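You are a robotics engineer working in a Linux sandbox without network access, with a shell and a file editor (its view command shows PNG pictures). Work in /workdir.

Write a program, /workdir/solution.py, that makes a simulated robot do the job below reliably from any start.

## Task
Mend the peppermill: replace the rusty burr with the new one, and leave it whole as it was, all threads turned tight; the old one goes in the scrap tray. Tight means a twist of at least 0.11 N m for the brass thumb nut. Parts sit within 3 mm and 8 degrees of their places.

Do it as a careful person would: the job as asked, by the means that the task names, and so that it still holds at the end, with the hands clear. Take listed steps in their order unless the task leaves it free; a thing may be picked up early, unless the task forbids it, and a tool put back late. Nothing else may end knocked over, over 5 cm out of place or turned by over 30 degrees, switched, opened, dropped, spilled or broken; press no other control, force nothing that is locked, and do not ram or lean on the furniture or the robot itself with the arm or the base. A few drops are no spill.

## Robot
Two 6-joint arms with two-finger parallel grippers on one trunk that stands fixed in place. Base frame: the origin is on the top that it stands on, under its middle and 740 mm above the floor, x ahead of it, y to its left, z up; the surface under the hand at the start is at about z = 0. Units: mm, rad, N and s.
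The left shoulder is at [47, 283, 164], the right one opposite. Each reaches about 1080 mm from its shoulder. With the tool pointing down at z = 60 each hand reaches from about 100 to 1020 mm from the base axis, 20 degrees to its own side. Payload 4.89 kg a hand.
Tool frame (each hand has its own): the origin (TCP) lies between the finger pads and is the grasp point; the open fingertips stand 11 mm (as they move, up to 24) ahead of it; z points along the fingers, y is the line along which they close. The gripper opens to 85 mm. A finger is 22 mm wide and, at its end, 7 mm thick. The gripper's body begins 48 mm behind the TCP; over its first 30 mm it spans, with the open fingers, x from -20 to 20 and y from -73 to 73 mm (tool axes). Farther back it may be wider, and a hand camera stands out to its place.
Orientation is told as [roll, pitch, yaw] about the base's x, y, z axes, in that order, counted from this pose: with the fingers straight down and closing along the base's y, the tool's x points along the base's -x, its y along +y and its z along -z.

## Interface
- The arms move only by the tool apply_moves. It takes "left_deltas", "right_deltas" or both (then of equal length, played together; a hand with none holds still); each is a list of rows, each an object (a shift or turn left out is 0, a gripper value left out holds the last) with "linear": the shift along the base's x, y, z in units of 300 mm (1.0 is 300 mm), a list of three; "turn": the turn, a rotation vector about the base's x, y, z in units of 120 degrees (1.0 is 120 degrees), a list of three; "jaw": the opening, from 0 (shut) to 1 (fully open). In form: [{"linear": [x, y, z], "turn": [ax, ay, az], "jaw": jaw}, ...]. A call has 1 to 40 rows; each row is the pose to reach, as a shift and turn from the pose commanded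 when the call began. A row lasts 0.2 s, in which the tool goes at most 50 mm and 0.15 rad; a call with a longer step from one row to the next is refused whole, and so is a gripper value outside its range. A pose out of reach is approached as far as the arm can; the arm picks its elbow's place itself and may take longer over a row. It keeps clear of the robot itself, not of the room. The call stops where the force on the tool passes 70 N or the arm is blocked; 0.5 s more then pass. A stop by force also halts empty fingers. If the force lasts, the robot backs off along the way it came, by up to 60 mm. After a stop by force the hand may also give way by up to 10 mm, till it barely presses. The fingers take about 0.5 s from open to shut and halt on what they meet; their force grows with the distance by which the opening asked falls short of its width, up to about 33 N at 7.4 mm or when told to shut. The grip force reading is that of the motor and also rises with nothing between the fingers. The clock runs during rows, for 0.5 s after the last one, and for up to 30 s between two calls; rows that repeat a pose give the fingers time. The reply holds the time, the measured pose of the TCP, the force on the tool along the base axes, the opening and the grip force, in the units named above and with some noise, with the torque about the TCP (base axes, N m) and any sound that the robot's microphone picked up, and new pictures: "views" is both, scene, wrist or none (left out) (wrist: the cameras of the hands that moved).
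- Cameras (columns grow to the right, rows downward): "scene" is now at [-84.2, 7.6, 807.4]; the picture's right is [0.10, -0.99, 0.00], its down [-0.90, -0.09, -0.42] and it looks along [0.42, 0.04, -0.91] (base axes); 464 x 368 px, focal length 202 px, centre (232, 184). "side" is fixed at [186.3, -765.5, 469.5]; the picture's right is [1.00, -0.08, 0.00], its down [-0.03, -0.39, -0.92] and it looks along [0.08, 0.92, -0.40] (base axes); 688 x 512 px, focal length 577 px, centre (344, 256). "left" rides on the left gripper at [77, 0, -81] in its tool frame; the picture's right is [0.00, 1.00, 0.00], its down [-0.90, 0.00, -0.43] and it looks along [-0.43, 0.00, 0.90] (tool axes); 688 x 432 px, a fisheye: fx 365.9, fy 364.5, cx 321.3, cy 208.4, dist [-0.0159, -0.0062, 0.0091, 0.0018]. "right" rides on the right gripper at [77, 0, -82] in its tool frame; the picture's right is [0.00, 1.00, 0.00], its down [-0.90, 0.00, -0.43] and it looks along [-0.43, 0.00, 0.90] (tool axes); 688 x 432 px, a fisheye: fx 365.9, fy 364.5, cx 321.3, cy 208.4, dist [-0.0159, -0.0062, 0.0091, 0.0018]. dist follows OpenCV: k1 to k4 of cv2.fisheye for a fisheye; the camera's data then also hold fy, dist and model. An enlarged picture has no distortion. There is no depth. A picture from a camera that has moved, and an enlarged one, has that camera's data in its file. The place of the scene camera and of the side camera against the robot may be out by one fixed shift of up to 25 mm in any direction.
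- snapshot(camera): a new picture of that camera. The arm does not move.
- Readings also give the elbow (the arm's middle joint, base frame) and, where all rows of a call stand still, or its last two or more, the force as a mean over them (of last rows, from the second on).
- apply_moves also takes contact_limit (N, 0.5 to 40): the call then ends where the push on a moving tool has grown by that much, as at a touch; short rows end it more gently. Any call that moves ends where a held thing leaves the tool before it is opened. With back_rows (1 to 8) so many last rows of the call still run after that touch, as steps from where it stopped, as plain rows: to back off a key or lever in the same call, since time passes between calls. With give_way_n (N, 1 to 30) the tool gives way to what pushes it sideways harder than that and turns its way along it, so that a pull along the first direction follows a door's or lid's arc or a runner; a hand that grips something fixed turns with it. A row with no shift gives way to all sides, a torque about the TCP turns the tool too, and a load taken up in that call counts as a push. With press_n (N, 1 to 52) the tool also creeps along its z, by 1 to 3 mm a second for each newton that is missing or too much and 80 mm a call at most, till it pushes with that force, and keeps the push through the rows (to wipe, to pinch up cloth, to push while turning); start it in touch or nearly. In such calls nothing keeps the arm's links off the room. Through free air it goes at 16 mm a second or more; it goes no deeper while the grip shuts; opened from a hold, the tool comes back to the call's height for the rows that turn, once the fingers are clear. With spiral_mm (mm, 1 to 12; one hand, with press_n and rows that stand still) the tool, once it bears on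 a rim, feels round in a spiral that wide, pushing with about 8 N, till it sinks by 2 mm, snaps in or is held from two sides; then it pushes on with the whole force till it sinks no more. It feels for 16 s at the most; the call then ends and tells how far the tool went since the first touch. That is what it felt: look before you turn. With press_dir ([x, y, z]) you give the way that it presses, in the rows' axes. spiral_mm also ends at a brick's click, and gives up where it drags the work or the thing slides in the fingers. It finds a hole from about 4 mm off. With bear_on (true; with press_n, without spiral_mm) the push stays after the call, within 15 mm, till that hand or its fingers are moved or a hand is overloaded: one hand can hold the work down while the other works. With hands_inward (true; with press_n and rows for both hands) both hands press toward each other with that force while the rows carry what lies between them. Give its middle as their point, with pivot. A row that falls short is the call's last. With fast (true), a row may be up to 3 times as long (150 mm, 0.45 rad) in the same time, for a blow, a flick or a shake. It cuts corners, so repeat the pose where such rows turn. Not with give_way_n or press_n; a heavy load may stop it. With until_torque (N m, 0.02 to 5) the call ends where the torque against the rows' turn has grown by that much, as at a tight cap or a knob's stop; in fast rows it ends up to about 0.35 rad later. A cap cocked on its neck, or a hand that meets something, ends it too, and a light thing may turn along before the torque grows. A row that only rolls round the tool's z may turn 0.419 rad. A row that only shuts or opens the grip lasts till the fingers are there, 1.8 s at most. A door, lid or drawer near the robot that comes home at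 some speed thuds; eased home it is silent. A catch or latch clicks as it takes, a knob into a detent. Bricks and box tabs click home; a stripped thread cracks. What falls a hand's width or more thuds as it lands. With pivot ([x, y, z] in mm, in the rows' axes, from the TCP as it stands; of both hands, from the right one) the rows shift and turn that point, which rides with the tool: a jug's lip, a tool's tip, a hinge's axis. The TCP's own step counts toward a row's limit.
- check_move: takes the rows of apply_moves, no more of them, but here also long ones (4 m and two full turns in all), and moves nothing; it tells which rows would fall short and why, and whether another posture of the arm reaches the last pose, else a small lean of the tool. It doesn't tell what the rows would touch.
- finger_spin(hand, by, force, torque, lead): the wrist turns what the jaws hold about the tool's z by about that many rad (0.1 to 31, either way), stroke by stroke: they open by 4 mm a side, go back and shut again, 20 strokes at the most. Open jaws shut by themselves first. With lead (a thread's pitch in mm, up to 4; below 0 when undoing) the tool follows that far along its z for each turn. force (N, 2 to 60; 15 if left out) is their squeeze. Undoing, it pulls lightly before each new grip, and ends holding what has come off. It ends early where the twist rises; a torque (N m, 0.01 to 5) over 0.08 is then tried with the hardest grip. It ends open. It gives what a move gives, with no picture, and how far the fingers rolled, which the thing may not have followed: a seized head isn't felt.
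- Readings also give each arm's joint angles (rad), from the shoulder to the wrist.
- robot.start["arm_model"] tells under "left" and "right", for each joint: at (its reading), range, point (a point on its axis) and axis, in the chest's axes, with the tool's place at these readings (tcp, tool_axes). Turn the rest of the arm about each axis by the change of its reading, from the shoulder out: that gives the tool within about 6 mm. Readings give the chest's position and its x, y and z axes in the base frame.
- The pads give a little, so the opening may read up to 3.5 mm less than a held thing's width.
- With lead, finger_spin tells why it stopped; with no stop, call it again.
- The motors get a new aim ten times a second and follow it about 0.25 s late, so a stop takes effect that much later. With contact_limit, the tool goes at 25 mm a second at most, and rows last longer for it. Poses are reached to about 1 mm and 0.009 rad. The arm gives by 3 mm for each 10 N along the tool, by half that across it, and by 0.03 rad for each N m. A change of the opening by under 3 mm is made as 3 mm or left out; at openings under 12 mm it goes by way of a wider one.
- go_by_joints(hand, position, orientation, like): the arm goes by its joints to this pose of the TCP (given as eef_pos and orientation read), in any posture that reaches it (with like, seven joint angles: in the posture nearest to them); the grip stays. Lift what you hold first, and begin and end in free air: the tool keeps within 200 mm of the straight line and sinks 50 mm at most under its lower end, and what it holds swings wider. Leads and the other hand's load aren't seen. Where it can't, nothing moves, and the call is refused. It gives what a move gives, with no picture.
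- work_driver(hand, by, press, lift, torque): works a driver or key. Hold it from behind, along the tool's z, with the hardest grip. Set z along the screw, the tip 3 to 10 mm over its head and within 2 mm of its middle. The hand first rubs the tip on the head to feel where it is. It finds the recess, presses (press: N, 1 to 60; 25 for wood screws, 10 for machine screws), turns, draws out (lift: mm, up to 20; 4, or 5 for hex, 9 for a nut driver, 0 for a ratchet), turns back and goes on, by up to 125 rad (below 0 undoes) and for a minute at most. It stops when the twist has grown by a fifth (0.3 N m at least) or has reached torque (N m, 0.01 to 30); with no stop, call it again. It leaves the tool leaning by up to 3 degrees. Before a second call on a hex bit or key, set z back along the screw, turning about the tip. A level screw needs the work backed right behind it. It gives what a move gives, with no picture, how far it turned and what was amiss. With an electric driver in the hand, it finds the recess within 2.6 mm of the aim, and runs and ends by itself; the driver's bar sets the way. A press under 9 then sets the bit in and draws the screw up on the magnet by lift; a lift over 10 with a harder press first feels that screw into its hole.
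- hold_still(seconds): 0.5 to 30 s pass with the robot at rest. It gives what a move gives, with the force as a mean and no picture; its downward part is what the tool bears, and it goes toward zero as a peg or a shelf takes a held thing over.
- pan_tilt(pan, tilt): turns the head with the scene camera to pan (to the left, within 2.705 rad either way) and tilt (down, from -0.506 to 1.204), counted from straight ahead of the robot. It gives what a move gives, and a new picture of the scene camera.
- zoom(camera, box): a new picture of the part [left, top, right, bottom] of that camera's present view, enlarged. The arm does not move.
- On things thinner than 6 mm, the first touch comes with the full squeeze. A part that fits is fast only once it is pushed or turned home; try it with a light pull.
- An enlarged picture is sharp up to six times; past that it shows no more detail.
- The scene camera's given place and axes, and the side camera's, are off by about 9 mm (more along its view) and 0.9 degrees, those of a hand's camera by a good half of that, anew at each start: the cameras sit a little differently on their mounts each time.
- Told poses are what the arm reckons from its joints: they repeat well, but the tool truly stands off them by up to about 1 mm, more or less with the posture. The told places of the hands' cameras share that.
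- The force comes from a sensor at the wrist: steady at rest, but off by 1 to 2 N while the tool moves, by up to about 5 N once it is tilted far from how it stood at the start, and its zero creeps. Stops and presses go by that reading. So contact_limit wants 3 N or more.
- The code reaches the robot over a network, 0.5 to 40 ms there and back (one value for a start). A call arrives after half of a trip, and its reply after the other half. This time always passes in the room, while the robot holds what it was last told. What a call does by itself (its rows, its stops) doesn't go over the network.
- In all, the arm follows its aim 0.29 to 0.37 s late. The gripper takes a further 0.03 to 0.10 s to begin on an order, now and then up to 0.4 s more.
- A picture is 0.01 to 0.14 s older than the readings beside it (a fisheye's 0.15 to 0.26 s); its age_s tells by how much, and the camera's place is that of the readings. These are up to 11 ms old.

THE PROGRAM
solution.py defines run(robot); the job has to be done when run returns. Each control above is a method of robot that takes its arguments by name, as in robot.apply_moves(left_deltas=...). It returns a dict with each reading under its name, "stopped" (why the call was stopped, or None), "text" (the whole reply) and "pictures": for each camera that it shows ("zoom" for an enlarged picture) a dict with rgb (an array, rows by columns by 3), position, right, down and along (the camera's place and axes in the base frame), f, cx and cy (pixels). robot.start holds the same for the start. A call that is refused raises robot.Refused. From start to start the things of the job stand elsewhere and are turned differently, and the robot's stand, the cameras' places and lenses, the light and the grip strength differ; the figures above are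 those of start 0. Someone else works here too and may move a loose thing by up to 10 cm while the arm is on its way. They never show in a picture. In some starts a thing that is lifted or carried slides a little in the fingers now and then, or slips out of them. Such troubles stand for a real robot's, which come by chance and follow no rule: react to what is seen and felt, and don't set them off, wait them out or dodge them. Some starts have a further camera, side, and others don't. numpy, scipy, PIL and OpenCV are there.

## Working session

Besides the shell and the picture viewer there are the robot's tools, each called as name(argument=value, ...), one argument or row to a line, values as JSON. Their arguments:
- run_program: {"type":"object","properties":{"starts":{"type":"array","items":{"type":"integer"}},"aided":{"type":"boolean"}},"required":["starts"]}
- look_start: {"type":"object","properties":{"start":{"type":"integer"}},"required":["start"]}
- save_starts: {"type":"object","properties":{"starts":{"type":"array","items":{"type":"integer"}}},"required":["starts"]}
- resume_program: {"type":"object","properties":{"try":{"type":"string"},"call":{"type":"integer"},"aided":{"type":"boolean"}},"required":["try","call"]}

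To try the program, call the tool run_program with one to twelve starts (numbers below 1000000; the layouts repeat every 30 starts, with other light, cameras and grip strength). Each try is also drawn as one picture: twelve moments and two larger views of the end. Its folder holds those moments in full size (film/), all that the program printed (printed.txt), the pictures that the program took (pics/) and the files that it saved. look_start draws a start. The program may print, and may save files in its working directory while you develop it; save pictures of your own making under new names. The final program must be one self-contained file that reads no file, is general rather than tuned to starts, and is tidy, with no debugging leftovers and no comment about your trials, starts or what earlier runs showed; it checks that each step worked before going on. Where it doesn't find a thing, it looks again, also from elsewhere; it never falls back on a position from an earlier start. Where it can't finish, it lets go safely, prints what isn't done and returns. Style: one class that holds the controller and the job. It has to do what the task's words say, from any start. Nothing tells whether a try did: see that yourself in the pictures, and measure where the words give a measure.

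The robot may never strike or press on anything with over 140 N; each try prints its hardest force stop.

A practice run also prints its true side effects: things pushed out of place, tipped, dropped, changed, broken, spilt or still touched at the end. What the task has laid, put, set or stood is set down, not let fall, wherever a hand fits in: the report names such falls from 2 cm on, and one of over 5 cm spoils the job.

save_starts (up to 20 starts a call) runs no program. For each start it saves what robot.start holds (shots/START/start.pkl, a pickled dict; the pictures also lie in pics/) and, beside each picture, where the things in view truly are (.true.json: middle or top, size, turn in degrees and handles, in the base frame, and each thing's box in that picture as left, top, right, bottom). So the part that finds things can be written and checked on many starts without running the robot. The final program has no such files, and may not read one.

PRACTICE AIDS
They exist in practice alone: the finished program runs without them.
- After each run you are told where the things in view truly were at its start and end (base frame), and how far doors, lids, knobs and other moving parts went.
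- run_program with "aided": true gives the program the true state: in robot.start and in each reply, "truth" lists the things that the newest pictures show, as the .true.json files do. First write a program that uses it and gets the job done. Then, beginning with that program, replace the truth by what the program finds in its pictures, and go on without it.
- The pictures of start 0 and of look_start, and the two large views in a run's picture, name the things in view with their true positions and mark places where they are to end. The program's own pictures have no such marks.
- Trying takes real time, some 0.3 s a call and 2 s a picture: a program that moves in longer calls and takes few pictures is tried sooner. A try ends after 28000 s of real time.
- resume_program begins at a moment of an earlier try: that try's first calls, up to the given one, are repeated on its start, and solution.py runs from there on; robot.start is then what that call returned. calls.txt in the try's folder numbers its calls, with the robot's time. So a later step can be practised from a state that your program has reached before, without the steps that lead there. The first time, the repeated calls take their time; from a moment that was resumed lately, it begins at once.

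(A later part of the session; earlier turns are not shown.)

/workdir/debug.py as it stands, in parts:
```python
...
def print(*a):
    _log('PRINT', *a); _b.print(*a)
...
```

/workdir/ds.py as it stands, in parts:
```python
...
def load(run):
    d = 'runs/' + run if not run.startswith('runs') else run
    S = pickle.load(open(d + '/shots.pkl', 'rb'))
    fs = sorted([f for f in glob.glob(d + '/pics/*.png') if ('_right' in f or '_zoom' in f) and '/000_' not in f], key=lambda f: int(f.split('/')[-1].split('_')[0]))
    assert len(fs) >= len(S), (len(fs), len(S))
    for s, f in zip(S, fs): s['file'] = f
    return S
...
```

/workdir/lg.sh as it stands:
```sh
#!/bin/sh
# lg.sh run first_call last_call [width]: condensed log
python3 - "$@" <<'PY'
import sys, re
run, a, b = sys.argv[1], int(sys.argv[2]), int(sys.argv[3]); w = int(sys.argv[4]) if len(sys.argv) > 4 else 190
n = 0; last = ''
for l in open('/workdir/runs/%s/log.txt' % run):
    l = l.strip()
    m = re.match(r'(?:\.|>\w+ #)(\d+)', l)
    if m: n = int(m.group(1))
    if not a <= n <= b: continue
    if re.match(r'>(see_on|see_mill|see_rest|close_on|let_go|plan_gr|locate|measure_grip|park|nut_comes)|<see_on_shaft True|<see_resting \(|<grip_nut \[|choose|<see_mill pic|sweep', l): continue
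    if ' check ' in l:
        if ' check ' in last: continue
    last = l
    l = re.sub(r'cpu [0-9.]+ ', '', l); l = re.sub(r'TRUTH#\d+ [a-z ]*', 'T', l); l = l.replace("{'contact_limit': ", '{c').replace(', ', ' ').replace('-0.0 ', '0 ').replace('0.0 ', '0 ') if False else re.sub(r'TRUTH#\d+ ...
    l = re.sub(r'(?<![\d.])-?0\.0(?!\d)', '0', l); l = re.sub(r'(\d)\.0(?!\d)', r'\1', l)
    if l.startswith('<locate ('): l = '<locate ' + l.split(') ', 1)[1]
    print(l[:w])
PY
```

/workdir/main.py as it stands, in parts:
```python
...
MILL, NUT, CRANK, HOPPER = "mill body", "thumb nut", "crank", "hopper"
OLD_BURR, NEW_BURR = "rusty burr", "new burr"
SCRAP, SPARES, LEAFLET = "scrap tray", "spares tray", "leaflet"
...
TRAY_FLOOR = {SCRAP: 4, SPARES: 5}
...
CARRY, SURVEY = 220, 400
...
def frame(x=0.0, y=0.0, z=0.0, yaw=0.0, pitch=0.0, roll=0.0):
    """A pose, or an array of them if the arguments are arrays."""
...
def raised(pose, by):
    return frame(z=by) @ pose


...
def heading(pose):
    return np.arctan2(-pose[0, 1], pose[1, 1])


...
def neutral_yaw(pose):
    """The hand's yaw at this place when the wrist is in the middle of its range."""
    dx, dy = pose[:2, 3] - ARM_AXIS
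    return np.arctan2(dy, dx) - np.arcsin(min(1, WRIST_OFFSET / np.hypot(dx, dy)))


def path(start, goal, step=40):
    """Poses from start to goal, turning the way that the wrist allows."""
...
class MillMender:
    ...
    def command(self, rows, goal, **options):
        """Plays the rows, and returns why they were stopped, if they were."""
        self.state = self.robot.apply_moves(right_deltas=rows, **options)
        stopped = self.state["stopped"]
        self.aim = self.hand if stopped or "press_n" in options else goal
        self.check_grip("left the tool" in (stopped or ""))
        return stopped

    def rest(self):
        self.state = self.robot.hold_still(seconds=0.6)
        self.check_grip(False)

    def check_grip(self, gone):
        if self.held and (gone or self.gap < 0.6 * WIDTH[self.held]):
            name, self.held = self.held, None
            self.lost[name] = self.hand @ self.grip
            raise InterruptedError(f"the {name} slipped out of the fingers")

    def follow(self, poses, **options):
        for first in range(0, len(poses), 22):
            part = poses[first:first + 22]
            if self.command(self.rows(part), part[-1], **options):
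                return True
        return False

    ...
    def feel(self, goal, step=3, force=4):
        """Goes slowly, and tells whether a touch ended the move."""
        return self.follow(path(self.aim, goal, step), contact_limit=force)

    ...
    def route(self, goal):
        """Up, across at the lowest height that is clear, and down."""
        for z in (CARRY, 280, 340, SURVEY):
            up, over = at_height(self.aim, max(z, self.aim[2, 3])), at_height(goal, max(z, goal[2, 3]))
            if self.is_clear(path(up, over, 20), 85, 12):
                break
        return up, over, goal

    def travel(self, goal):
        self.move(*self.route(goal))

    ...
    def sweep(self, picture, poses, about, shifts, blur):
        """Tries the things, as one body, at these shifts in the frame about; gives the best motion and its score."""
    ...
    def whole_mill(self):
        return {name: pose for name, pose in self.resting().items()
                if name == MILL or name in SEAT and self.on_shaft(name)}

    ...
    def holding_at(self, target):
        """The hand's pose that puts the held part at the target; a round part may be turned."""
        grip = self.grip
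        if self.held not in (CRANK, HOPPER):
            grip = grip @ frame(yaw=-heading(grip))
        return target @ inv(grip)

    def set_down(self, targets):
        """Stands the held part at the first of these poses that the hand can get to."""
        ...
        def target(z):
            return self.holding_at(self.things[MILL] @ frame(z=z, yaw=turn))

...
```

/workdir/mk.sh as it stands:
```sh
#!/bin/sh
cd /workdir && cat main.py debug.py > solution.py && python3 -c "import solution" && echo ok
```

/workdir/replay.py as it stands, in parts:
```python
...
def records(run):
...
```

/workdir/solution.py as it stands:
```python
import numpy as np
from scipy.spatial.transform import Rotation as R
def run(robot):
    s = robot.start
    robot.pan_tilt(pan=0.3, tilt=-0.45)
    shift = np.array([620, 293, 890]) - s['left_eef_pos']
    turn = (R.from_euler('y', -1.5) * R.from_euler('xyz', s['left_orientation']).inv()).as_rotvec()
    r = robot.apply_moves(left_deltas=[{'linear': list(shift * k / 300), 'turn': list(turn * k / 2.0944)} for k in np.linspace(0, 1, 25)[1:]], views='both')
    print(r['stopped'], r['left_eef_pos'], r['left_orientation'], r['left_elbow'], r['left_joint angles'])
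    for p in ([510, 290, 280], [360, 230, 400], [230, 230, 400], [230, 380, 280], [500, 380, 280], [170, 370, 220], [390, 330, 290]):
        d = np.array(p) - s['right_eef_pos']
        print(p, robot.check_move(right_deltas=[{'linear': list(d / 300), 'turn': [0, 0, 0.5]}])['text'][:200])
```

View /workdir/v/a.png

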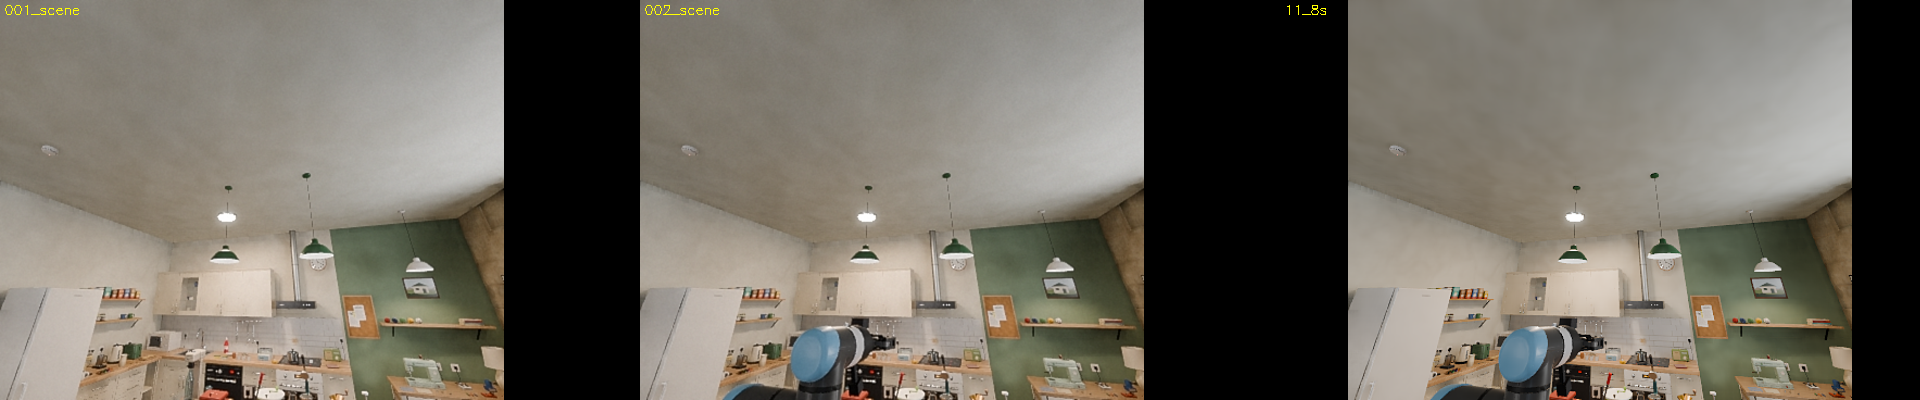

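```bash
cd /workdir && cat > ed.py <<'EOF'
class Ed:
    def __init__(self, f='main.py'): self.f = f; self.s = open(f).read()
    def __call__(self, a, b, n=1):
        assert self.s.count(a) == n, (self.s.count(a), a)
        self.s = self.s.replace(a, b)
    def between(self, a, b, new):
        assert self.s.count(a) == 1, (self.s.count(a), a)
        i = self.s.index(a); j = self.s.index(b, i + 1)
        self.s = self.s[:i] + new + self.s[j:]
    def save(self): open(self.f, 'w').write(self.s)
EOF
python3 - <<'EOF'
from ed import Ed
rep = Ed()
rep("LEFT_REST = np.array([470, 290, 580])\n", "LEFT_REST, LEFT_TURN = np.array([620, 290, 890]), np.array([0, -1.5, 0])\n")
rep("""        self.state = self.robot.apply_moves(left_deltas=[{"linear": list(shift * share / 300)} for share in shares])
""", """        self.state = self.robot.apply_moves(left_deltas=[row(shift * share, LEFT_TURN * share) for share in shares])
""")
rep("""def circle(radius""", """def row(shift, turn):
    return {"linear": list(np.divide(shift, 300)), "turn": list(np.divide(turn, np.radians(120)))}


def circle(radius""")
rep("""        return [{"linear": list((pose[:3, 3] - self.aim[:3, 3]) / 300), "turn": list(turn / np.radians(120))}
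                for pose, turn in zip(poses, turns)]
""", """        return [row((pose - self.aim)[:3, 3], turn) for pose, turn in zip(poses, turns)]
""")
rep("""        rows = [{"linear": [0, 0, rise * share / 300], "turn": [0, 0, angle * share / np.radians(120)]}
                for share in shares]
""", """        rows = [row([0, 0, rise * share], [0, 0, angle * share]) for share in shares]
""")
rep.between("    def command(", "    def rest(", '''    def command(self, rows, goal, **options):
        """Plays the rows, and tells whether they were stopped or fell short of the goal."""
        self.state = self.robot.apply_moves(right_deltas=rows, **options)
        stopped, error = self.state["stopped"] or "", self.hand - goal
        ended_early = bool(stopped) or norm(error[:3, 3]) > 5 or norm(error[:3, :3]) > 0.08
        self.aim = self.hand if ended_early or "press_n" in options else goal
        self.check_grip("left the tool" in stopped)
        return ended_early

''')
rep.between("    def move(", "    def feel(", '''    def approach(self, *goals, step=40):
        """Goes through free air by way of the goals, as far as the arm can; tells whether it got there."""
        legs = zip((self.aim,) + goals, goals)
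        return not self.follow(np.concatenate([path(start, goal, step) for start, goal in legs]))

    def move(self, *goals, step=40):
        if not self.approach(*goals, step=step):
            raise InterruptedError("the arm did not get where it was sent")

''')
rep("""    def can_reach(""", """    def look_from(self, x, y, z):
        self.approach(*self.route(frame(x, y, z, neutral_yaw(frame(x, y)))))

    def can_reach(""")
rep("            self.travel(frame(x, y, SURVEY))\n", "            self.approach(*self.route(frame(x, y, SURVEY)))\n")
rep("            self.travel(frame(*spot[:2, 3], 290, neutral_yaw(spot)))\n", "            self.look_from(*spot[:2, 3], 290)\n")
rep("        self.travel(frame(*middle, 290, neutral_yaw(frame(*middle))))\n", "        self.look_from(*middle, 290)\n")
rep("            self.travel(frame(max(before[0, 3] + 25, 230), before[1, 3] - 20, 280, neutral_yaw(before)))\n", "            self.look_from(max(before[0, 3] + 25, 230), before[1, 3] - 20, 280)\n")
rep("motion, _ = self.sweep(picture, self.whole_mill(), mill, shifts, 0.7 * step)", "motion, _ = self.sweep(picture, {MILL: mill}, mill, shifts, 0.7 * step)")
# keep the turn of the parts
rep("""        self.things[NEW_BURR] = raised(self.things.get(SPARES, self.things[MILL]), TRAY_FLOOR[SPARES])
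""", """        spares = self.things.get(SPARES, self.things[MILL])
        self.things[NEW_BURR] = raised(facing(spares, self.things[MILL]), TRAY_FLOOR[SPARES])
""")
rep("""def span(reach""", '''def facing(pose, other):
    """The pose, turned by half a turn if that brings its heading nearer to the other's."""
    return pose @ frame(yaw=np.pi * (np.cos(heading(pose) - heading(other)) < 0))


def span(reach''')
rep("""        yaws = {CRANK: np.arange(0, 6.28, 0.13), HOPPER: np.arange(0, 3.14, 0.26)}.get(name, [0])
""", """        yaws = heading(self.lost[name]) + {CRANK: span(3.12, 0.13), HOPPER: span(1.56, 0.26)}.get(name, span(0, 1))
""")
rep.between("    def holding_at(", "    def set_down(", '''    def holding_at(self, target):
        """The hand's pose that puts the held part at the target."""
        return target @ inv(self.grip)

''')
rep("""        turns = {CRANK: [0], HOPPER: [0, np.pi]}.get(name, [0, -0.8, 0.8, -1.6, 1.6])
""", """        turns = {CRANK: [0], HOPPER: [0, np.pi]}.get(name, TWELFTHS)
""")
rep("""            turns = np.array([0, 1, -1, 2, -2, 3, -3, 4, -4, 5, -5, 6]) * np.pi / 6
            turns += (heading(self.things[MILL]) if on_shaft else neutral_yaw(pose) + 0.5) - heading(pose)
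""", """            turns = TWELFTHS
""")
rep("STROKE = 5.7\n", "STROKE = 5.7\nTWELFTHS = np.array([0, -1, 1, -2, 2, -3, 3, -4, 4, -5, 5, 6]) * np.pi / 6\n")
rep.save()
EOF
./mk.sh; python3 - <<'EOF'
import json, glob
for k in range(30):
    t = {}
    for f in glob.glob('/workdir/shots/%d/pics/*.true.json' % k):
        d = json.load(open(f))
        for x in (d if isinstance(d, list) else d.get('things', [])): t[x['name']] = x
    g = lambda n: ([int(v) for v in t[n].get('centre', t[n].get('top'))[:2]], int(t[n]['yaw'])) if n in t else None
    print(k, g('peppermill body'), g('new burr'), g('mill scrap'), g('peppermill leaflet'))
EOF
```

```text
ok
0 ([276, 10], -76) ([212, -262], -77) ([253, 302], -76) ([461, 65], -88)
1 ([424, 99], -37) ([320, -334], -105) ([483, 291], -70) ([619, -12], -89)
2 ([302, -63], -67) ([186, -277], -96) ([284, 282], -98) ([480, 50], -90)
3 ([233, -52], -124) ([142, -248], -80) ([218, 284], -119) ([454, 140], -84)
4 ([362, -202], -114) ([302, -407], -102) ([364, 186], -62) ([567, -105], -90)
5 ([211, 100], -94) ([229, -177], -114) ([222, 345], -113) ([445, 55], -86)
6 ([264, -86], -91) ([199, -269], -101) ([278, 380], -53) ([504, 171], -91)
7 ([296, -23], -52) ([246, -329], -65) ([262, 328], -123) ([493, -78], -90)
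8 ([296, 33], -118) ([275, -259], -120) ([204, 304], -126) ([521, 33], -88)
9 ([241, 90], -102) ([184, -276], -76) ([247, 336], -116) ([470, 83], -84)
10 ([268, -164], -27) ([234, -333], -103) ([166, 167], -72) ([477, -104], -89)
11 ([464, -109], -94) ([376, -336], -64) ([423, 323], -51) ([630, 0], -90)
12 ([395, 34], -134) ([304, -289], -96) ([304, 317], -84) ([601, 4], -85)
13 ([285, -1], -134) ([251, -347], -104) ([402, 269], -91) ([542, -105], -85)
14 ([341, 38], -124) ([276, -285], -82) ([290, 325], -65) ([556, -15], -98)
15 ([227, 40], -107) ([229, -313], -70) ([221, 284], -71) ([506, 12], -89)
16 ([280, -9], -51) ([380, -233], -61) ([340, 219], -67) ([603, -122], -88)
17 ([277, -77], -83) ([203, -376], -90) ([210, 242], -113) ([465, 6], -94)
18 ([393, -78], -121) ([336, -405], -74) ([258, 121], -98) ([577, -108], -91)
19 ([152, 67], -60) ([206, -333], -63) ([176, 282], -121) ([452, -42], -93)
20 ([234, 101], -149) ([207, -283], -114) ([182, 276], -69) ([445, 45], -95)
21 ([236, 93], -37) ([251, -244], -91) ([266, 332], -96) ([551, 131], -99)
22 ([164, 48], -35) ([223, -324], -72) ([317, 292], -63) ([435, -79], -90)
23 ([301, -27], -82) ([284, -292], -73) ([332, 259], -65) ([489, -90], -88)
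24 ([217, -21], -85) ([233, -274], -84) ([193, 261], -107) ([464, 2], -94)
25 ([324, -7], -151) ([190, -291], -79) ([334, 287], -77) ([533, 44], -89)
26 ([221, -10], -69) ([272, -221], -102) ([195, 268], -114) ([487, -15], -88)
27 ([283, 65], -73) ([221, -292], -100) ([234, 275], -60) ([471, 55], -92)
28 ([317, -179], -93) ([253, -389], -114) ([195, 239], -84) ([504, -8], -84)
29 ([295, -28], -82) ([234, -287], -101) ([226, 321], -101) ([514, -96], -87)
```

run_program(
  starts=[1,3,4,5,6,7,8,9,10,11,12,13],
  aided=true,
)

```text
start 1: the program ran to its end; ended at 512 s after 379 calls; force stops 0; side effects: none; picture: runs/022_start1/film.png
truly, at the start (base frame, mm): peppermill body middle [424.0, 99.0, 69.0], turned -37.0 degrees; new burr middle [320.0, -334.0, 19.0], turned -105.0 degrees; brass hopper middle [424.0, 99.0, 89.0], turned -37.0 degrees; mill crank middle [448.0, 81.0, 130.0], turned -37.0 degrees; brass thumb nut middle [424.0, 99.0, 137.0], turned -37.0 degrees; rusty burr middle [424.0, 99.0, 79.0], turned -37.0 degrees; mill scrap top [483.0, 291.0, 4.0], turned -70.0 degrees; scrap tray middle [483.0, 291.0, 11.0], turned -70.0 degrees; peppermill leaflet middle [619.0, -12.0, 133.0], turned -89.0 degrees
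truly, at the end (base frame, mm): peppermill body middle [424.0, 99.0, 69.0], turned -37.0 degrees; new burr middle [424.0, 99.0, 79.0], turned -37.0 degrees; brass hopper middle [424.0, 99.0, 89.0], turned -36.0 degrees; mill crank middle [447.0, 80.0, 130.0], turned -40.0 degrees; brass thumb nut middle [424.0, 99.0, 136.0], turned 16.0 degrees; rusty burr middle [483.0, 292.0, 18.0], turned -77.0 degrees; mill scrap top [483.0, 291.0, 4.0], turned -70.0 degrees; peppermill leaflet middle [619.0, -12.0, 133.0], turned -89.0 degrees; scrap tray middle [483.0, 291.0, 11.0], turned -70.0 degrees
the crank is not where it was; trying again
The mill is mended.

start 3: the program ran to its end; ended at 560 s after 398 calls; force stops 0; side effects: none; picture: runs/022_start3/film.png
truly, at the start (base frame, mm): peppermill body middle [233.0, -52.0, 69.0], turned -124.0 degrees; new burr middle [142.0, -248.0, 19.0], turned -80.0 degrees; brass hopper middle [233.0, -52.0, 89.0], turned -124.0 degrees; mill crank middle [217.0, -77.0, 130.0], turned -124.0 degrees; brass thumb nut middle [233.0, -52.0, 137.0], turned -124.0 degrees; rusty burr middle [233.0, -52.0, 79.0], turned -124.0 degrees; mill scrap top [218.0, 284.0, 4.0], turned -119.0 degrees; peppermill leaflet middle [454.0, 140.0, 133.0], turned -84.0 degrees
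truly, at the end (base frame, mm): peppermill body middle [233.0, -52.0, 69.0], turned -124.0 degrees; new burr middle [233.0, -51.0, 79.0], turned -125.0 degrees; brass hopper middle [233.0, -52.0, 89.0], turned -124.0 degrees; mill crank middle [217.0, -77.0, 130.0], turned -124.0 degrees; brass thumb nut middle [233.0, -52.0, 136.0], turned -162.0 degrees; rusty burr middle [218.0, 284.0, 18.0], turned -80.0 degrees; mill scrap top [218.0, 284.0, 4.0], turned -119.0 degrees; peppermill leaflet middle [454.0, 140.0, 133.0], turned -84.0 degrees; blue spares tray middle [142.0, -248.0, 6.0], turned -80.0 degrees
the hopper slipped out of the fingers; trying again
The mill is mended.

start 4: the program ran to its end; ended at 154 s after 154 calls; force stops 1, the hardest at 302 N; side effects: none; picture: runs/022_start4/film.png
truly, at the start (base frame, mm): peppermill body middle [362.0, -202.0, 69.0], turned -114.0 degrees; new burr middle [302.0, -407.0, 19.0], turned -102.0 degrees; brass hopper middle [362.0, -202.0, 89.0], turned -114.0 degrees; mill crank middle [349.0, -230.0, 130.0], turned -114.0 degrees; brass thumb nut middle [362.0, -202.0, 137.0], turned -114.0 degrees; rusty burr middle [362.0, -202.0, 79.0], turned -114.0 degrees; mill scrap top [364.0, 186.0, 4.0], turned -62.0 degrees; peppermill leaflet middle [567.0, -105.0, 133.0], turned -90.0 degrees; blue spares tray middle [302.0, -407.0, 6.0], turned -102.0 degrees; scrap tray middle [364.0, 186.0, 11.0], turned -62.0 degrees
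truly, at the end (base frame, mm): peppermill body middle [210.0, -158.0, 69.0], turned -116.0 degrees; new burr middle [302.0, -407.0, 19.0], turned -102.0 degrees; brass hopper middle [210.0, -159.0, 89.0], turned -117.0 degrees; mill crank middle [196.0, -186.0, 130.0], turned -116.0 degrees; brass thumb nut middle [210.0, -158.0, 136.0], turned -119.0 degrees; rusty burr middle [210.0, -159.0, 79.0], turned -116.0 degrees; mill scrap top [364.0, 186.0, 4.0], turned -62.0 degrees; scrap tray middle [364.0, 186.0, 11.0], turned -62.0 degrees
the arm did not get where it was sent; trying again
the thumb nut slipped out of the fingers; trying again
Stopped: the thumb nut was not found. Not done: take off the thumb nut, take off the crank, take off the hopper, scrap the rusty burr, fit the new burr, fit the hopper, fit the crank, fit the thumb nut, tighten the thumb nut.

start 5: the program ran to its end; ended at 516 s after 367 calls; force stops 0; side effects: none; picture: runs/022_start5/film.png
truly, at the start (base frame, mm): peppermill body middle [211.0, 100.0, 69.0], turned -94.0 degrees; new burr middle [229.0, -177.0, 19.0], turned -114.0 degrees; brass hopper middle [211.0, 100.0, 89.0], turned -94.0 degrees; mill crank middle [209.0, 69.0, 130.0], turned -94.0 degrees; brass thumb nut middle [211.0, 100.0, 137.0], turned -94.0 degrees; rusty burr middle [211.0, 100.0, 79.0], turned -94.0 degrees; mill scrap top [222.0, 345.0, 4.0], turned -113.0 degrees; peppermill leaflet middle [445.0, 55.0, 133.0], turned -86.0 degrees; blue spares tray middle [229.0, -177.0, 6.0], turned -114.0 degrees; scrap tray middle [222.0, 345.0, 11.0], turned -113.0 degrees
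truly, at the end (base frame, mm): peppermill body middle [211.0, 100.0, 69.0], turned -94.0 degrees; new burr middle [211.0, 100.0, 79.0], turned -98.0 degrees; brass hopper middle [210.0, 100.0, 89.0], turned -94.0 degrees; mill crank middle [213.0, 69.0, 130.0], turned -86.0 degrees; brass thumb nut middle [211.0, 100.0, 136.0], turned -114.0 degrees; rusty burr middle [223.0, 345.0, 18.0], turned -77.0 degrees; mill scrap top [222.0, 345.0, 4.0], turned -113.0 degrees; peppermill leaflet middle [445.0, 55.0, 133.0], turned -86.0 degrees; scrap tray middle [222.0, 345.0, 11.0], turned -113.0 degrees; blue spares tray middle [229.0, -177.0, 6.0], turned -114.0 degrees
the hopper is not where it was; trying again
The mill is mended.

start 6: the program ran to its end; ended at 526 s after 375 calls; force stops 0; side effects: none; picture: runs/022_start6/film.png
truly, at the start (base frame, mm): peppermill body middle [264.0, -86.0, 69.0], turned -91.0 degrees; new burr middle [199.0, -269.0, 19.0], turned -101.0 degrees; brass hopper middle [264.0, -86.0, 89.0], turned -91.0 degrees; mill crank middle [264.0, -116.0, 130.0], turned -91.0 degrees; brass thumb nut middle [264.0, -86.0, 137.0], turned -91.0 degrees; rusty burr middle [264.0, -86.0, 79.0], turned -91.0 degrees; mill scrap top [278.0, 380.0, 4.0], turned -53.0 degrees; peppermill leaflet middle [504.0, 171.0, 133.0], turned -91.0 degrees
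truly, at the end (base frame, mm): peppermill body middle [264.0, -86.0, 69.0], turned -91.0 degrees; new burr middle [264.0, -86.0, 79.0], turned -93.0 degrees; brass hopper middle [264.0, -85.0, 89.0], turned -91.0 degrees; mill crank middle [264.0, -116.0, 130.0], turned -91.0 degrees; brass thumb nut middle [264.0, -86.0, 136.0], turned -87.0 degrees; rusty burr middle [279.0, 380.0, 18.0], turned -77.0 degrees; mill scrap top [278.0, 380.0, 4.0], turned -53.0 degrees; blue spares tray middle [199.0, -269.0, 6.0], turned -101.0 degrees; peppermill leaflet middle [504.0, 171.0, 133.0], turned -91.0 degrees
The mill is mended.

start 7: the program ran to its end; ended at 548 s after 390 calls; force stops 0; side effects: none; picture: runs/022_start7/film.png
truly, at the start (base frame, mm): peppermill body middle [296.0, -23.0, 69.0], turned -52.0 degrees; new burr middle [246.0, -329.0, 19.0], turned -65.0 degrees; brass hopper middle [296.0, -23.0, 89.0], turned -52.0 degrees; mill crank middle [315.0, -47.0, 130.0], turned -52.0 degrees; brass thumb nut middle [296.0, -23.0, 137.0], turned -52.0 degrees; rusty burr middle [296.0, -23.0, 79.0], turned -52.0 degrees; mill scrap top [262.0, 328.0, 4.0], turned -123.0 degrees; peppermill leaflet middle [493.0, -78.0, 133.0], turned -90.0 degrees
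truly, at the end (base frame, mm): peppermill body middle [295.0, -22.0, 69.0], turned -51.0 degrees; new burr middle [295.0, -22.0, 79.0], turned -51.0 degrees; brass hopper middle [295.0, -21.0, 89.0], turned -51.0 degrees; mill crank middle [314.0, -45.0, 130.0], turned -51.0 degrees; brass thumb nut middle [295.0, -22.0, 136.0], turned -14.0 degrees; rusty burr middle [262.0, 330.0, 18.0], turned -77.0 degrees; mill scrap top [262.0, 328.0, 4.0], turned -123.0 degrees; peppermill leaflet middle [493.0, -78.0, 133.0], turned -90.0 degrees; blue spares tray middle [246.0, -329.0, 6.0], turned -65.0 degrees
The mill is mended.

start 8: the program ran to its end; ended at 513 s after 347 calls; force stops 0; side effects: none; picture: runs/022_start8/film.png
truly, at the start (base frame, mm): peppermill body middle [296.0, 33.0, 69.0], turned -118.0 degrees; new burr middle [275.0, -259.0, 19.0], turned -120.0 degrees; brass hopper middle [296.0, 33.0, 89.0], turned -118.0 degrees; mill crank middle [281.0, 6.0, 130.0], turned -118.0 degrees; brass thumb nut middle [296.0, 33.0, 137.0], turned -118.0 degrees; rusty burr middle [296.0, 33.0, 79.0], turned -118.0 degrees; mill scrap top [204.0, 304.0, 4.0], turned -126.0 degrees; peppermill leaflet middle [521.0, 33.0, 133.0], turned -88.0 degrees
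truly, at the end (base frame, mm): peppermill body middle [296.0, 34.0, 69.0], turned -118.0 degrees; new burr middle [296.0, 33.0, 79.0], turned -117.0 degrees; brass hopper middle [296.0, 34.0, 89.0], turned -117.0 degrees; mill crank middle [282.0, 7.0, 130.0], turned -118.0 degrees; brass thumb nut middle [296.0, 34.0, 136.0], turned -146.0 degrees; rusty burr middle [204.0, 304.0, 18.0], turned -45.0 degrees; mill scrap top [204.0, 304.0, 4.0], turned -126.0 degrees; peppermill leaflet middle [521.0, 33.0, 133.0], turned -88.0 degrees; scrap tray middle [204.0, 304.0, 11.0], turned -126.0 degrees; blue spares tray middle [275.0, -259.0, 6.0], turned -120.0 degrees
The mill is mended.

start 9: the program ran to its end; ended at 534 s after 382 calls; force stops 0; side effects: none; picture: runs/022_start9/film.png
truly, at the start (base frame, mm): peppermill body middle [241.0, 90.0, 69.0], turned -102.0 degrees; new burr middle [184.0, -276.0, 19.0], turned -76.0 degrees; brass hopper middle [241.0, 90.0, 89.0], turned -102.0 degrees; mill crank middle [235.0, 60.0, 130.0], turned -102.0 degrees; brass thumb nut middle [241.0, 90.0, 137.0], turned -102.0 degrees; rusty burr middle [241.0, 90.0, 79.0], turned -102.0 degrees; mill scrap top [247.0, 336.0, 4.0], turned -116.0 degrees; peppermill leaflet middle [470.0, 83.0, 133.0], turned -84.0 degrees; scrap tray middle [247.0, 336.0, 11.0], turned -116.0 degrees
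truly, at the end (base frame, mm): peppermill body middle [241.0, 90.0, 69.0], turned -102.0 degrees; new burr middle [241.0, 90.0, 79.0], turned -101.0 degrees; brass hopper middle [241.0, 90.0, 89.0], turned -101.0 degrees; mill crank middle [235.0, 60.0, 130.0], turned -102.0 degrees; brass thumb nut middle [241.0, 90.0, 136.0], turned -125.0 degrees; rusty burr middle [248.0, 336.0, 18.0], turned -77.0 degrees; mill scrap top [247.0, 336.0, 4.0], turned -116.0 degrees; peppermill leaflet middle [470.0, 83.0, 133.0], turned -84.0 degrees; scrap tray middle [247.0, 336.0, 11.0], turned -116.0 degrees
The mill is mended.

start 10: the program ran to its end; ended at 550 s after 377 calls; force stops 0; side effects: none; picture: runs/022_start10/film.png
truly, at the start (base frame, mm): peppermill body middle [268.0, -164.0, 69.0], turned -27.0 degrees; new burr middle [234.0, -333.0, 19.0], turned -103.0 degrees; brass hopper middle [268.0, -164.0, 89.0], turned -27.0 degrees; mill crank middle [295.0, -178.0, 130.0], turned -27.0 degrees; brass thumb nut middle [268.0, -164.0, 137.0], turned -27.0 degrees; rusty burr middle [268.0, -164.0, 79.0], turned -27.0 degrees; mill scrap top [166.0, 167.0, 4.0], turned -72.0 degrees; peppermill leaflet middle [477.0, -104.0, 133.0], turned -89.0 degrees
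truly, at the end (base frame, mm): peppermill body middle [267.0, -164.0, 69.0], turned -26.0 degrees; new burr middle [267.0, -164.0, 79.0], turned -25.0 degrees; brass hopper middle [266.0, -163.0, 89.0], turned -27.0 degrees; mill crank middle [294.0, -177.0, 130.0], turned -27.0 degrees; brass thumb nut middle [267.0, -164.0, 136.0], turned 54.0 degrees; rusty burr middle [166.0, 167.0, 18.0], turned -76.0 degrees; mill scrap top [166.0, 167.0, 4.0], turned -72.0 degrees; peppermill leaflet middle [477.0, -104.0, 133.0], turned -89.0 degrees; blue spares tray middle [234.0, -333.0, 6.0], turned -103.0 degrees
The mill is mended.

start 11: the program ran to its end; ended at 603 s after 402 calls; force stops 0; side effects: none; picture: runs/022_start11/film.png
truly, at the start (base frame, mm): peppermill body middle [464.0, -109.0, 69.0], turned -94.0 degrees; new burr middle [376.0, -336.0, 19.0], turned -64.0 degrees; brass hopper middle [464.0, -109.0, 89.0], turned -94.0 degrees; mill crank middle [462.0, -139.0, 130.0], turned -94.0 degrees; brass thumb nut middle [464.0, -109.0, 137.0], turned -94.0 degrees; rusty burr middle [464.0, -109.0, 79.0], turned -94.0 degrees; mill scrap top [423.0, 323.0, 4.0], turned -51.0 degrees; peppermill leaflet middle [630.0, 0.0, 133.0], turned -90.0 degrees; scrap tray middle [423.0, 323.0, 11.0], turned -51.0 degrees; blue spares tray middle [376.0, -336.0, 6.0], turned -64.0 degrees
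truly, at the end (base frame, mm): peppermill body middle [463.0, -109.0, 69.0], turned -95.0 degrees; new burr middle [464.0, -109.0, 79.0], turned -95.0 degrees; brass hopper middle [463.0, -109.0, 89.0], turned -95.0 degrees; mill crank middle [461.0, -139.0, 130.0], turned -95.0 degrees; brass thumb nut middle [463.0, -109.0, 136.0], turned -76.0 degrees; rusty burr middle [423.0, 323.0, 18.0], turned -77.0 degrees; mill scrap top [423.0, 323.0, 4.0], turned -51.0 degrees; peppermill leaflet middle [630.0, 0.0, 133.0], turned -90.0 degrees; blue spares tray middle [376.0, -336.0, 6.0], turned -64.0 degrees
the thumb nut is not where it was; trying again
The mill is mended.

start 12: the program ran to its end; ended at 611 s after 411 calls; force stops 0; side effects: none; picture: runs/022_start12/film.png
truly, at the start (base frame, mm): peppermill body middle [395.0, 34.0, 69.0], turned -134.0 degrees; new burr middle [304.0, -289.0, 19.0], turned -96.0 degrees; brass hopper middle [395.0, 34.0, 89.0], turned -134.0 degrees; mill crank middle [374.0, 11.0, 130.0], turned -134.0 degrees; brass thumb nut middle [395.0, 34.0, 137.0], turned -134.0 degrees; rusty burr middle [395.0, 34.0, 79.0], turned -134.0 degrees; mill scrap top [304.0, 317.0, 4.0], turned -84.0 degrees; peppermill leaflet middle [601.0, 4.0, 133.0], turned -85.0 degrees; blue spares tray middle [304.0, -289.0, 6.0], turned -96.0 degrees; scrap tray middle [304.0, 317.0, 11.0], turned -84.0 degrees
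truly, at the end (base frame, mm): peppermill body middle [397.0, 34.0, 69.0], turned -134.0 degrees; new burr middle [397.0, 34.0, 79.0], turned -133.0 degrees; brass hopper middle [397.0, 34.0, 89.0], turned -134.0 degrees; mill crank middle [376.0, 12.0, 130.0], turned -134.0 degrees; brass thumb nut middle [397.0, 34.0, 136.0], turned -178.0 degrees; rusty burr middle [305.0, 316.0, 18.0], turned -77.0 degrees; mill scrap top [304.0, 317.0, 4.0], turned -84.0 degrees; peppermill leaflet middle [601.0, 4.0, 133.0], turned -85.0 degrees; scrap tray middle [304.0, 317.0, 11.0], turned -84.0 degrees
The mill is mended.

start 13: the program ran to its end; ended at 526 s after 370 calls; force stops 0; side effects: none; picture: runs/022_start13/film.png
truly, at the start (base frame, mm): peppermill body middle [285.0, -1.0, 69.0], turned -134.0 degrees; new burr middle [251.0, -347.0, 19.0], turned -104.0 degrees; brass hopper middle [285.0, -1.0, 89.0], turned -134.0 degrees; mill crank middle [264.0, -23.0, 130.0], turned -134.0 degrees; brass thumb nut middle [285.0, -1.0, 137.0], turned -134.0 degrees; rusty burr middle [285.0, -1.0, 79.0], turned -134.0 degrees; mill scrap top [402.0, 269.0, 4.0], turned -91.0 degrees; peppermill leaflet middle [542.0, -105.0, 133.0], turned -85.0 degrees; scrap tray middle [402.0, 269.0, 11.0], turned -91.0 degrees
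truly, at the end (base frame, mm): peppermill body middle [285.0, -2.0, 69.0], turned -134.0 degrees; new burr middle [285.0, -2.0, 79.0], turned -133.0 degrees; brass hopper middle [285.0, -2.0, 89.0], turned -134.0 degrees; mill crank middle [264.0, -23.0, 130.0], turned -134.0 degrees; brass thumb nut middle [285.0, -2.0, 136.0], turned -179.0 degrees; rusty burr middle [404.0, 269.0, 18.0], turned -77.0 degrees; mill scrap top [402.0, 269.0, 4.0], turned -91.0 degrees; peppermill leaflet middle [542.0, -105.0, 133.0], turned -85.0 degrees; scrap tray middle [402.0, 269.0, 11.0], turned -91.0 degrees
The mill is mended.
```

```bash
cd /workdir && ./lg.sh 022_start4 33 62 260; python3 - <<'EOF'
import replay
R = replay.records('022_start4')
for i in range(36, 56): print(i, R[i][0], R[i][2].get('right_eef_pos'), R[i][2].get('right_joint angles'), R[i][2]['stopped'])
EOF
```

```text
refine pic#35 mill body [(361 -201.1 0 | 66.1 0 0) 0.428]
refine pic#35 mill body [(362.7 -200.4 0 | 65.6 0 0) 0.540]
refine pic#35 thumb nut [(362.6 -200.4 127 | 65.6 -0.2 0) 0.284]
is_part thumb nut False q 0.28 col 1.00 rg 0.11 bg -1.26 g -0.19
refine pic#35 thumb nut [(362.6 -200.4 136.9 | 65.6 -0.3 -0.1) 0.311]
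is_part thumb nut False q 0.31 col 0.50 rg 0.08 bg -0.69 g -0.17
<see_on_shaft False cpu 0.1
<measure_nut None T[362 -202] yaw -114 tilt 0 z [127 146] | est (362.7 -200.4 127 | 65.6 0 0) err [0.7 1.6]
>bring #35 thumb nut park is_parked
>search #35 thumb nut
.36 t58  [361.7 -202.7 200.5] [0.004 -0.003 1.148] F [0.2 -0.2 0.3] Mz 0.01 gap 85.3
refine pic#39 mill body [(362.1 -202.5 0 | 65.7 0 0) 0.664]
refine pic#39 thumb nut [(361.9 -202.5 127 | 65.7 0.4 -0.2) 0.902]
is_part thumb nut True q 0.90 col 1.00 rg 0.11 bg -1.29 g -0.17
<search None T[362 -202] yaw -114 tilt 0 z [127 146] | est (361.9 -202.5 127 | 65.7 0.4 -0.2) err [-0.1 -0.5]
>pick #39 thumb nut
<plan_grasp (0 0 27 | 0 0 0) cpu 0
.41 t62  [362.2 -200.2 219.8] [0.004 -0.003 1.148] F [0 0.1 -0.1] Mz -0.02 gap 41.2
refine pic#44 mill body [(361.8 -202.6 0 | 65.7 0 0) 0.682]
refine pic#44 thumb nut [(361.7 -202.6 127.1 | 65.7 0.5 -0.2) 0.932]
is_part thumb nut True q 0.93 col 1.00 rg 0.11 bg -1.28 g -0.19
<locate T[362 -202] yaw -114 tilt 0 z [127 146] | est (361.7 -202.6 127.1 | 65.7 0.5 -0.2) err [-0.3 -0.6]
.46 t68 {c5} [361.6 -202.8 154.4] [0.004 -0.003 1.148] F [0.4 -0.4 0.4] Mz -0.01 gap 41.2
.47 t69  [361.6 -202.8 154.4] [0.004 -0.003 1.148] F [0.2 -0.2 0.6] Mz 0.01 gap 24.8
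>set_down #48 [(210 -160 0 | 65.7 0 0) (210 -160 0 | 19.9 0 0) (210 -160 0 | 111.5 0 0) (210 -140 0 | 65.7 0 0) ..]
.50 t74  [208.8 -158.2 130] [0.005 -0.01 1.143] F [-2.3 -2.7 -7.3] Mz -0.09 gap 24.4 !! stops so far: 1 the hardest at 302 N stopped in row 9 (right hand): the force on the tool passed its limit at 302 N (the readings are from after the stop); the commanded po
<set_down RAISED InterruptedError('the arm did not get where it was sent')
<park RAISED InterruptedError('the arm did not get where it was sent')
PRINT the arm did not get where it was sent; trying again
>set_down #50 [(210 -160 0 | 65.7 0 0) (210 -160 0 | 19.9 0 0) (210 -160 0 | 111.5 0 0) (210 -140 0 | 65.7 0 0) ..]
.52 t76  [211.3 -160 185.8] [0.01 -0.014 1.155] F [0.4 0.4 0.6] Mz 0.01 gap 0 !! stops so far: 1 the hardest at 302 N stopped in row 6 (right hand): the held thing left the tool; the commanded pose is now the measured one
<set_down RAISED InterruptedError('the thumb nut slipped out of the fingers')
<park RAISED InterruptedError('the thumb nut slipped out of the fingers')
PRINT the thumb nut slipped out of the fingers; trying again
>search #52 thumb nut
.53 t77  [211.2 -160 185.5] [0.01 -0.014 1.155] F [0.4 0.2 0.7] Mz 0.01 gap 84.8 !! stops so far: 1 the hardest at 302 N
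>scan #53 thumb nut [211.33 -159.4]
.54 t79  [211.2 -159.7 290.1] [0.005 0 0.609] F [0.3 -0.1 0] Mz 0 gap 84.8 !! stops so far: 1 the hardest at 302 N
.55 t80 {'seconds': 0.6} [211.2 -159.7 290] [0.005 0 0.609] F [0.4 0.1 -0.2] Mz 0 gap 84.8 !! stops so far: 1 the hardest at 302 N
.57 t81 {'seconds': 0.6} [211.2 -159.7 290] [0.005 0 0.609] F [0.2 0.1 -0.2] Mz 0 gap 84.8 !! stops so far: 1 the hardest at 302 N
refine pic#58 thumb nut [(206.5 -160.9 0 | 66.1 0 0) 0.353]
is_part thumb nut False q 0.35 col 0.00 rg 0.12 bg 0.19 g -1.76
.59 t83 {'seconds': 0.6} [211.2 -159.7 290] [0.005 0 0.609] F [0.5 -0.1 -0.1] Mz 0 gap 84.8 !! stops so far: 1 the hardest at 302 N
refine pic#60 thumb nut [(201.5 -212.7 0 | 66.1 0 0) 0.152]
is_part thumb nut False q 0.15 col 0.00 rg 0.01 bg 0.02 g 0.19
.61 t84 {'seconds': 0.6} [211.2 -159.7 290] [0.005 0 0.609] F [0.4 -0.1 -0.1] Mz 0 gap 84.8 !! stops so far: 1 the hardest at 302 N
refine pic#62 thumb nut [(248.4 -129.9 0 | 66.1 0 0) 0.255]
is_part thumb nut False q 0.26 col 1.00 rg 0.09 bg -1.21 g -0.08
36 apply_moves [361.7, -202.7, 200.5] [0.253, -0.295, 0.0, 2.199, 1.902, 1.566, -0.895] None
37 apply_moves [362.2, -200.2, 219.9] [0.258, -0.307, 0.0, 2.155, 1.847, 1.567, -0.89] None
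38 hold_still [362.2, -200.2, 219.9] [0.258, -0.307, 0.0, 2.155, 1.847, 1.566, -0.89] None
39 zoom None None None
40 check_move None None None
41 apply_moves [362.2, -200.2, 219.8] [0.258, -0.307, 0.0, 2.155, 1.847, 1.566, -0.89] None
42 apply_moves [361.6, -202.9, 199.9] [0.251, -0.295, 0.0, 2.201, 1.904, 1.566, -0.897] None
43 hold_still [361.5, -202.9, 199.9] [0.251, -0.297, 0.0, 2.201, 1.904, 1.566, -0.897] None
44 zoom None None None
45 apply_moves [361.5, -202.9, 199.9] [0.251, -0.297, 0.0, 2.201, 1.904, 1.566, -0.897] None
46 apply_moves [361.6, -202.8, 154.4] [0.251, -0.243, 0.0, 2.29, 2.047, 1.566, -0.895] None
47 apply_moves [361.6, -202.8, 154.4] [0.251, -0.243, 0.0, 2.29, 2.047, 1.566, -0.895] None
48 apply_moves [361.0, -202.8, 228.8] [0.253, -0.321, 0.0, 2.14, 1.817, 1.566, -0.895] None
49 check_move None None None
50 apply_moves [208.8, -158.2, 130.0] [0.583, -0.447, 0.0, 2.482, 2.042, 1.56, -0.56] stopped in row 9 (right hand): the force on the tool passed its limit at 302 N (the readings are from after the stop); the commanded pose is now the measured one
51 check_move None None None
52 apply_moves [211.3, -160.0, 185.8] [0.565, -0.522, 0.0, 2.365, 1.848, 1.553, -0.588] stopped in row 6 (right hand): the held thing left the tool; the commanded pose is now the measured one
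53 apply_moves [211.2, -160.0, 185.5] [0.565, -0.522, 0.0, 2.365, 1.848, 1.553, -0.588] None
54 apply_moves [211.2, -159.7, 290.1] [0.578, -0.553, 0.0, 2.107, 1.555, 1.566, -0.031] None
55 hold_still [211.2, -159.7, 290.0] [0.578, -0.552, 0.0, 2.107, 1.555, 1.566, -0.031] None
```

```bash
cd /workdir && grep -n "crank" runs/022_start5/log.txt | grep "TRUTH" | tail -9 | sed 's/^[0-9]*: *//' | cut -c1-230; grep -h "mill body" runs/022_start5/log.txt | grep TRUTH | tail -5| sed 's/^ *//' | cut -c1-200; echo; grep "crank" runs/022_start1/log.txt | grep "TRUTH" | tail -9 | sed 's/^ *//' | cut -c1-230
```

```text
<locate (211.9 99.5 116.2 | 86.2 0.0 0.0) cpu 0.2 TRUTH#99 crank [209.0, 68.0] yaw -94.0 tilt 5 z [109.0, 146.0] | est (211.9 99.5 116.2 | 86.2 -4.1 0.1) err [0.9, 1.6]
<measure_grip True cpu 0.1 grip (0.4 0.2 -28.0 | 0.1 -4.6 0.0) TRUTH#107 crank [129.0, -61.0] yaw -94.0 tilt 1 z [49.0, 79.0] | est (131.7 -30.1 48.8 | 86.3 -0.6 0.2) err [0.8, 1.0]
<locate (131.7 -29.9 -0.1 | 86.4 0.0 0.0) cpu 0.1 TRUTH#113 crank [129.0, -61.0] yaw -94.0 tilt 0 z [0.0, 30.0] | est (131.7 -29.9 -0.1 | 86.4 0.0 0.0) err [0.8, 1.2]
<locate (131.8 -30.2 -0.2 | 86.4 0.0 0.0) cpu 0.3 TRUTH#237 crank [129.0, -61.0] yaw -94.0 tilt 0 z [0.0, 30.0] | est (131.8 -30.2 -0.2 | 86.4 0.0 -0.0) err [0.9, 0.9]
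<locate (131.7 -30.1 0.0 | 86.3 0.0 0.0) cpu 0.1 TRUTH#241 crank [129.0, -61.0] yaw -94.0 tilt 0 z [0.0, 30.0] | est (131.7 -30.1 0.0 | 86.3 -0.0 -0.0) err [0.8, 1.0]
<measure_grip True cpu 0.1 grip (0.1 0.2 -27.0 | 0.1 -2.8 0.2) TRUTH#249 crank [166.0, 116.0] yaw -93.0 tilt 3 z [189.0, 224.0] | est (169.1 146.8 193.0 | 86.7 -3.1 0.1) err [1.4, 0.9]
<measure_grip True cpu 0.1 grip (0.3 0.1 -27.0 | 0.3 -3.0 0.2) TRUTH#252 crank [209.0, 69.0] yaw -93.0 tilt 1 z [146.0, 177.0] | est (211.5 99.3 147.0 | 86.8 -0.6 -0.1) err [0.8, 0.4]
<measure_grip True cpu 0.1 grip (0.3 0.1 -27.0 | 0.1 -3.1 0.2) TRUTH#261 crank [209.0, 69.0] yaw -93.0 tilt 1 z [114.0, 145.0] | est (211.7 99.7 114.9 | 86.7 -0.7 -0.1) err [1.0, 0.8]
<locate (211.7 99.3 116.7 | 86.1 0.0 0.0) cpu 0.1 TRUTH#265 crank [209.0, 68.0] yaw -94.0 tilt 5 z [110.0, 146.0] | est (211.7 99.3 116.7 | 86.1 -3.8 0.1) err [0.6, 1.5]
<see_mill pic#265 cpu 0.1 TRUTH#265 mill body [211.0, 100.0] yaw -94.0 tilt 0 z [0.0, 137.0] | est (211.7 99.3 -0.2 | 86.3 -0.0 -0.0) err [0.7, -0.7]
<see_mill pic#280 cpu 0.1 TRUTH#280 mill body [211.0, 100.0] yaw -94.0 tilt 0 z [0.0, 137.0] | est (212.1 99.5 -0.2 | 86.4 -0.0 -0.0) err [1.1, -0.5]
<see_mill pic#298 cpu 0.1 TRUTH#298 mill body [211.0, 100.0] yaw -93.0 tilt 0 z [0.0, 137.0] | est (211.7 99.7 -0.2 | 86.5 -0.0 -0.0) err [0.7, -0.3]
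<see_mill pic#302 cpu 0.1 TRUTH#302 mill body [211.0, 100.0] yaw -93.0 tilt 0 z [0.0, 137.0] | est (212.0 99.6 -0.3 | 86.5 0.0 -0.0) err [1.0, -0.4]
<see_mill pic#365 cpu 0.1 TRUTH#365 mill body [211.0, 100.0] yaw -94.0 tilt 0 z [0.0, 137.0] | est (211.4 99.3 -0.3 | 86.4 0.0 -0.0) err [0.4, -0.7]

<measure_grip True cpu 0.1 grip (0.6 -0.1 -28.4 | 0.1 -4.5 0.1) TRUTH#107 crank [350.0, -41.0] yaw -37.0 tilt 1 z [49.0, 79.0] | est (325.7 -22.1 49.0 | 143.1 -0.6 -0.2) err [-0.3, 0.9]
<locate (326.0 -22.4 -0.1 | 143.1 0.0 0.0) cpu 0.1 TRUTH#113 crank [350.0, -41.0] yaw -37.0 tilt 0 z [0.0, 30.0] | est (326.0 -22.4 -0.1 | 143.1 0.0 -0.0) err [-0.0, 0.5]
<search None cpu 1.6 TRUTH#238 crank [304.0, 12.0] yaw -33.0 tilt 0 z [0.0, 30.0] | est (279.0 29.4 -0.1 | 146.4 0.0 -0.0) err [-0.0, 0.8]
<locate (278.8 28.8 -0.2 | 146.5 0.0 0.0) cpu 0.2 TRUTH#243 crank [304.0, 12.0] yaw -33.0 tilt 0 z [0.0, 30.0] | est (278.8 28.8 -0.2 | 146.5 0.0 -0.0) err [-0.2, 0.2]
<locate (278.6 28.8 -0.3 | 146.5 0.0 0.0) cpu 0.1 TRUTH#252 crank [304.0, 12.0] yaw -33.0 tilt 0 z [0.0, 30.0] | est (278.6 28.8 -0.3 | 146.5 0.0 -0.0) err [-0.4, 0.2]
<measure_grip True cpu 0.1 grip (-0.7 -0.2 -27.0 | 0.5 0.2 -0.3) TRUTH#260 crank [385.0, 72.0] yaw -37.0 tilt 0 z [193.0, 223.0] | est (361.5 90.6 192.7 | 143.3 0.1 0.2) err [0.6, 0.6]
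<measure_grip True cpu 0.1 grip (-0.6 -0.3 -27.0 | 0.3 0.2 -0.3) TRUTH#263 crank [449.0, 81.0] yaw -37.0 tilt 0 z [147.0, 177.0] | est (424.9 99.5 146.8 | 143.1 0.2 0.2) err [-0.2, 0.5]
<measure_grip True cpu 0.1 grip (-0.5 -0.4 -26.9 | 0.3 0.1 -0.3) TRUTH#269 crank [449.0, 81.0] yaw -37.0 tilt 0 z [115.0, 145.0] | est (424.7 99.4 115.0 | 143.1 0.1 0.2) err [-0.3, 0.4]
<locate (424.4 99.5 116.4 | 143.2 0.0 0.0) cpu 0.1 TRUTH#273 crank [449.0, 81.0] yaw -37.0 tilt 5 z [110.0, 146.0] | est (424.4 99.5 116.4 | 143.2 -4.0 0.0) err [-0.6, 0.5]
```

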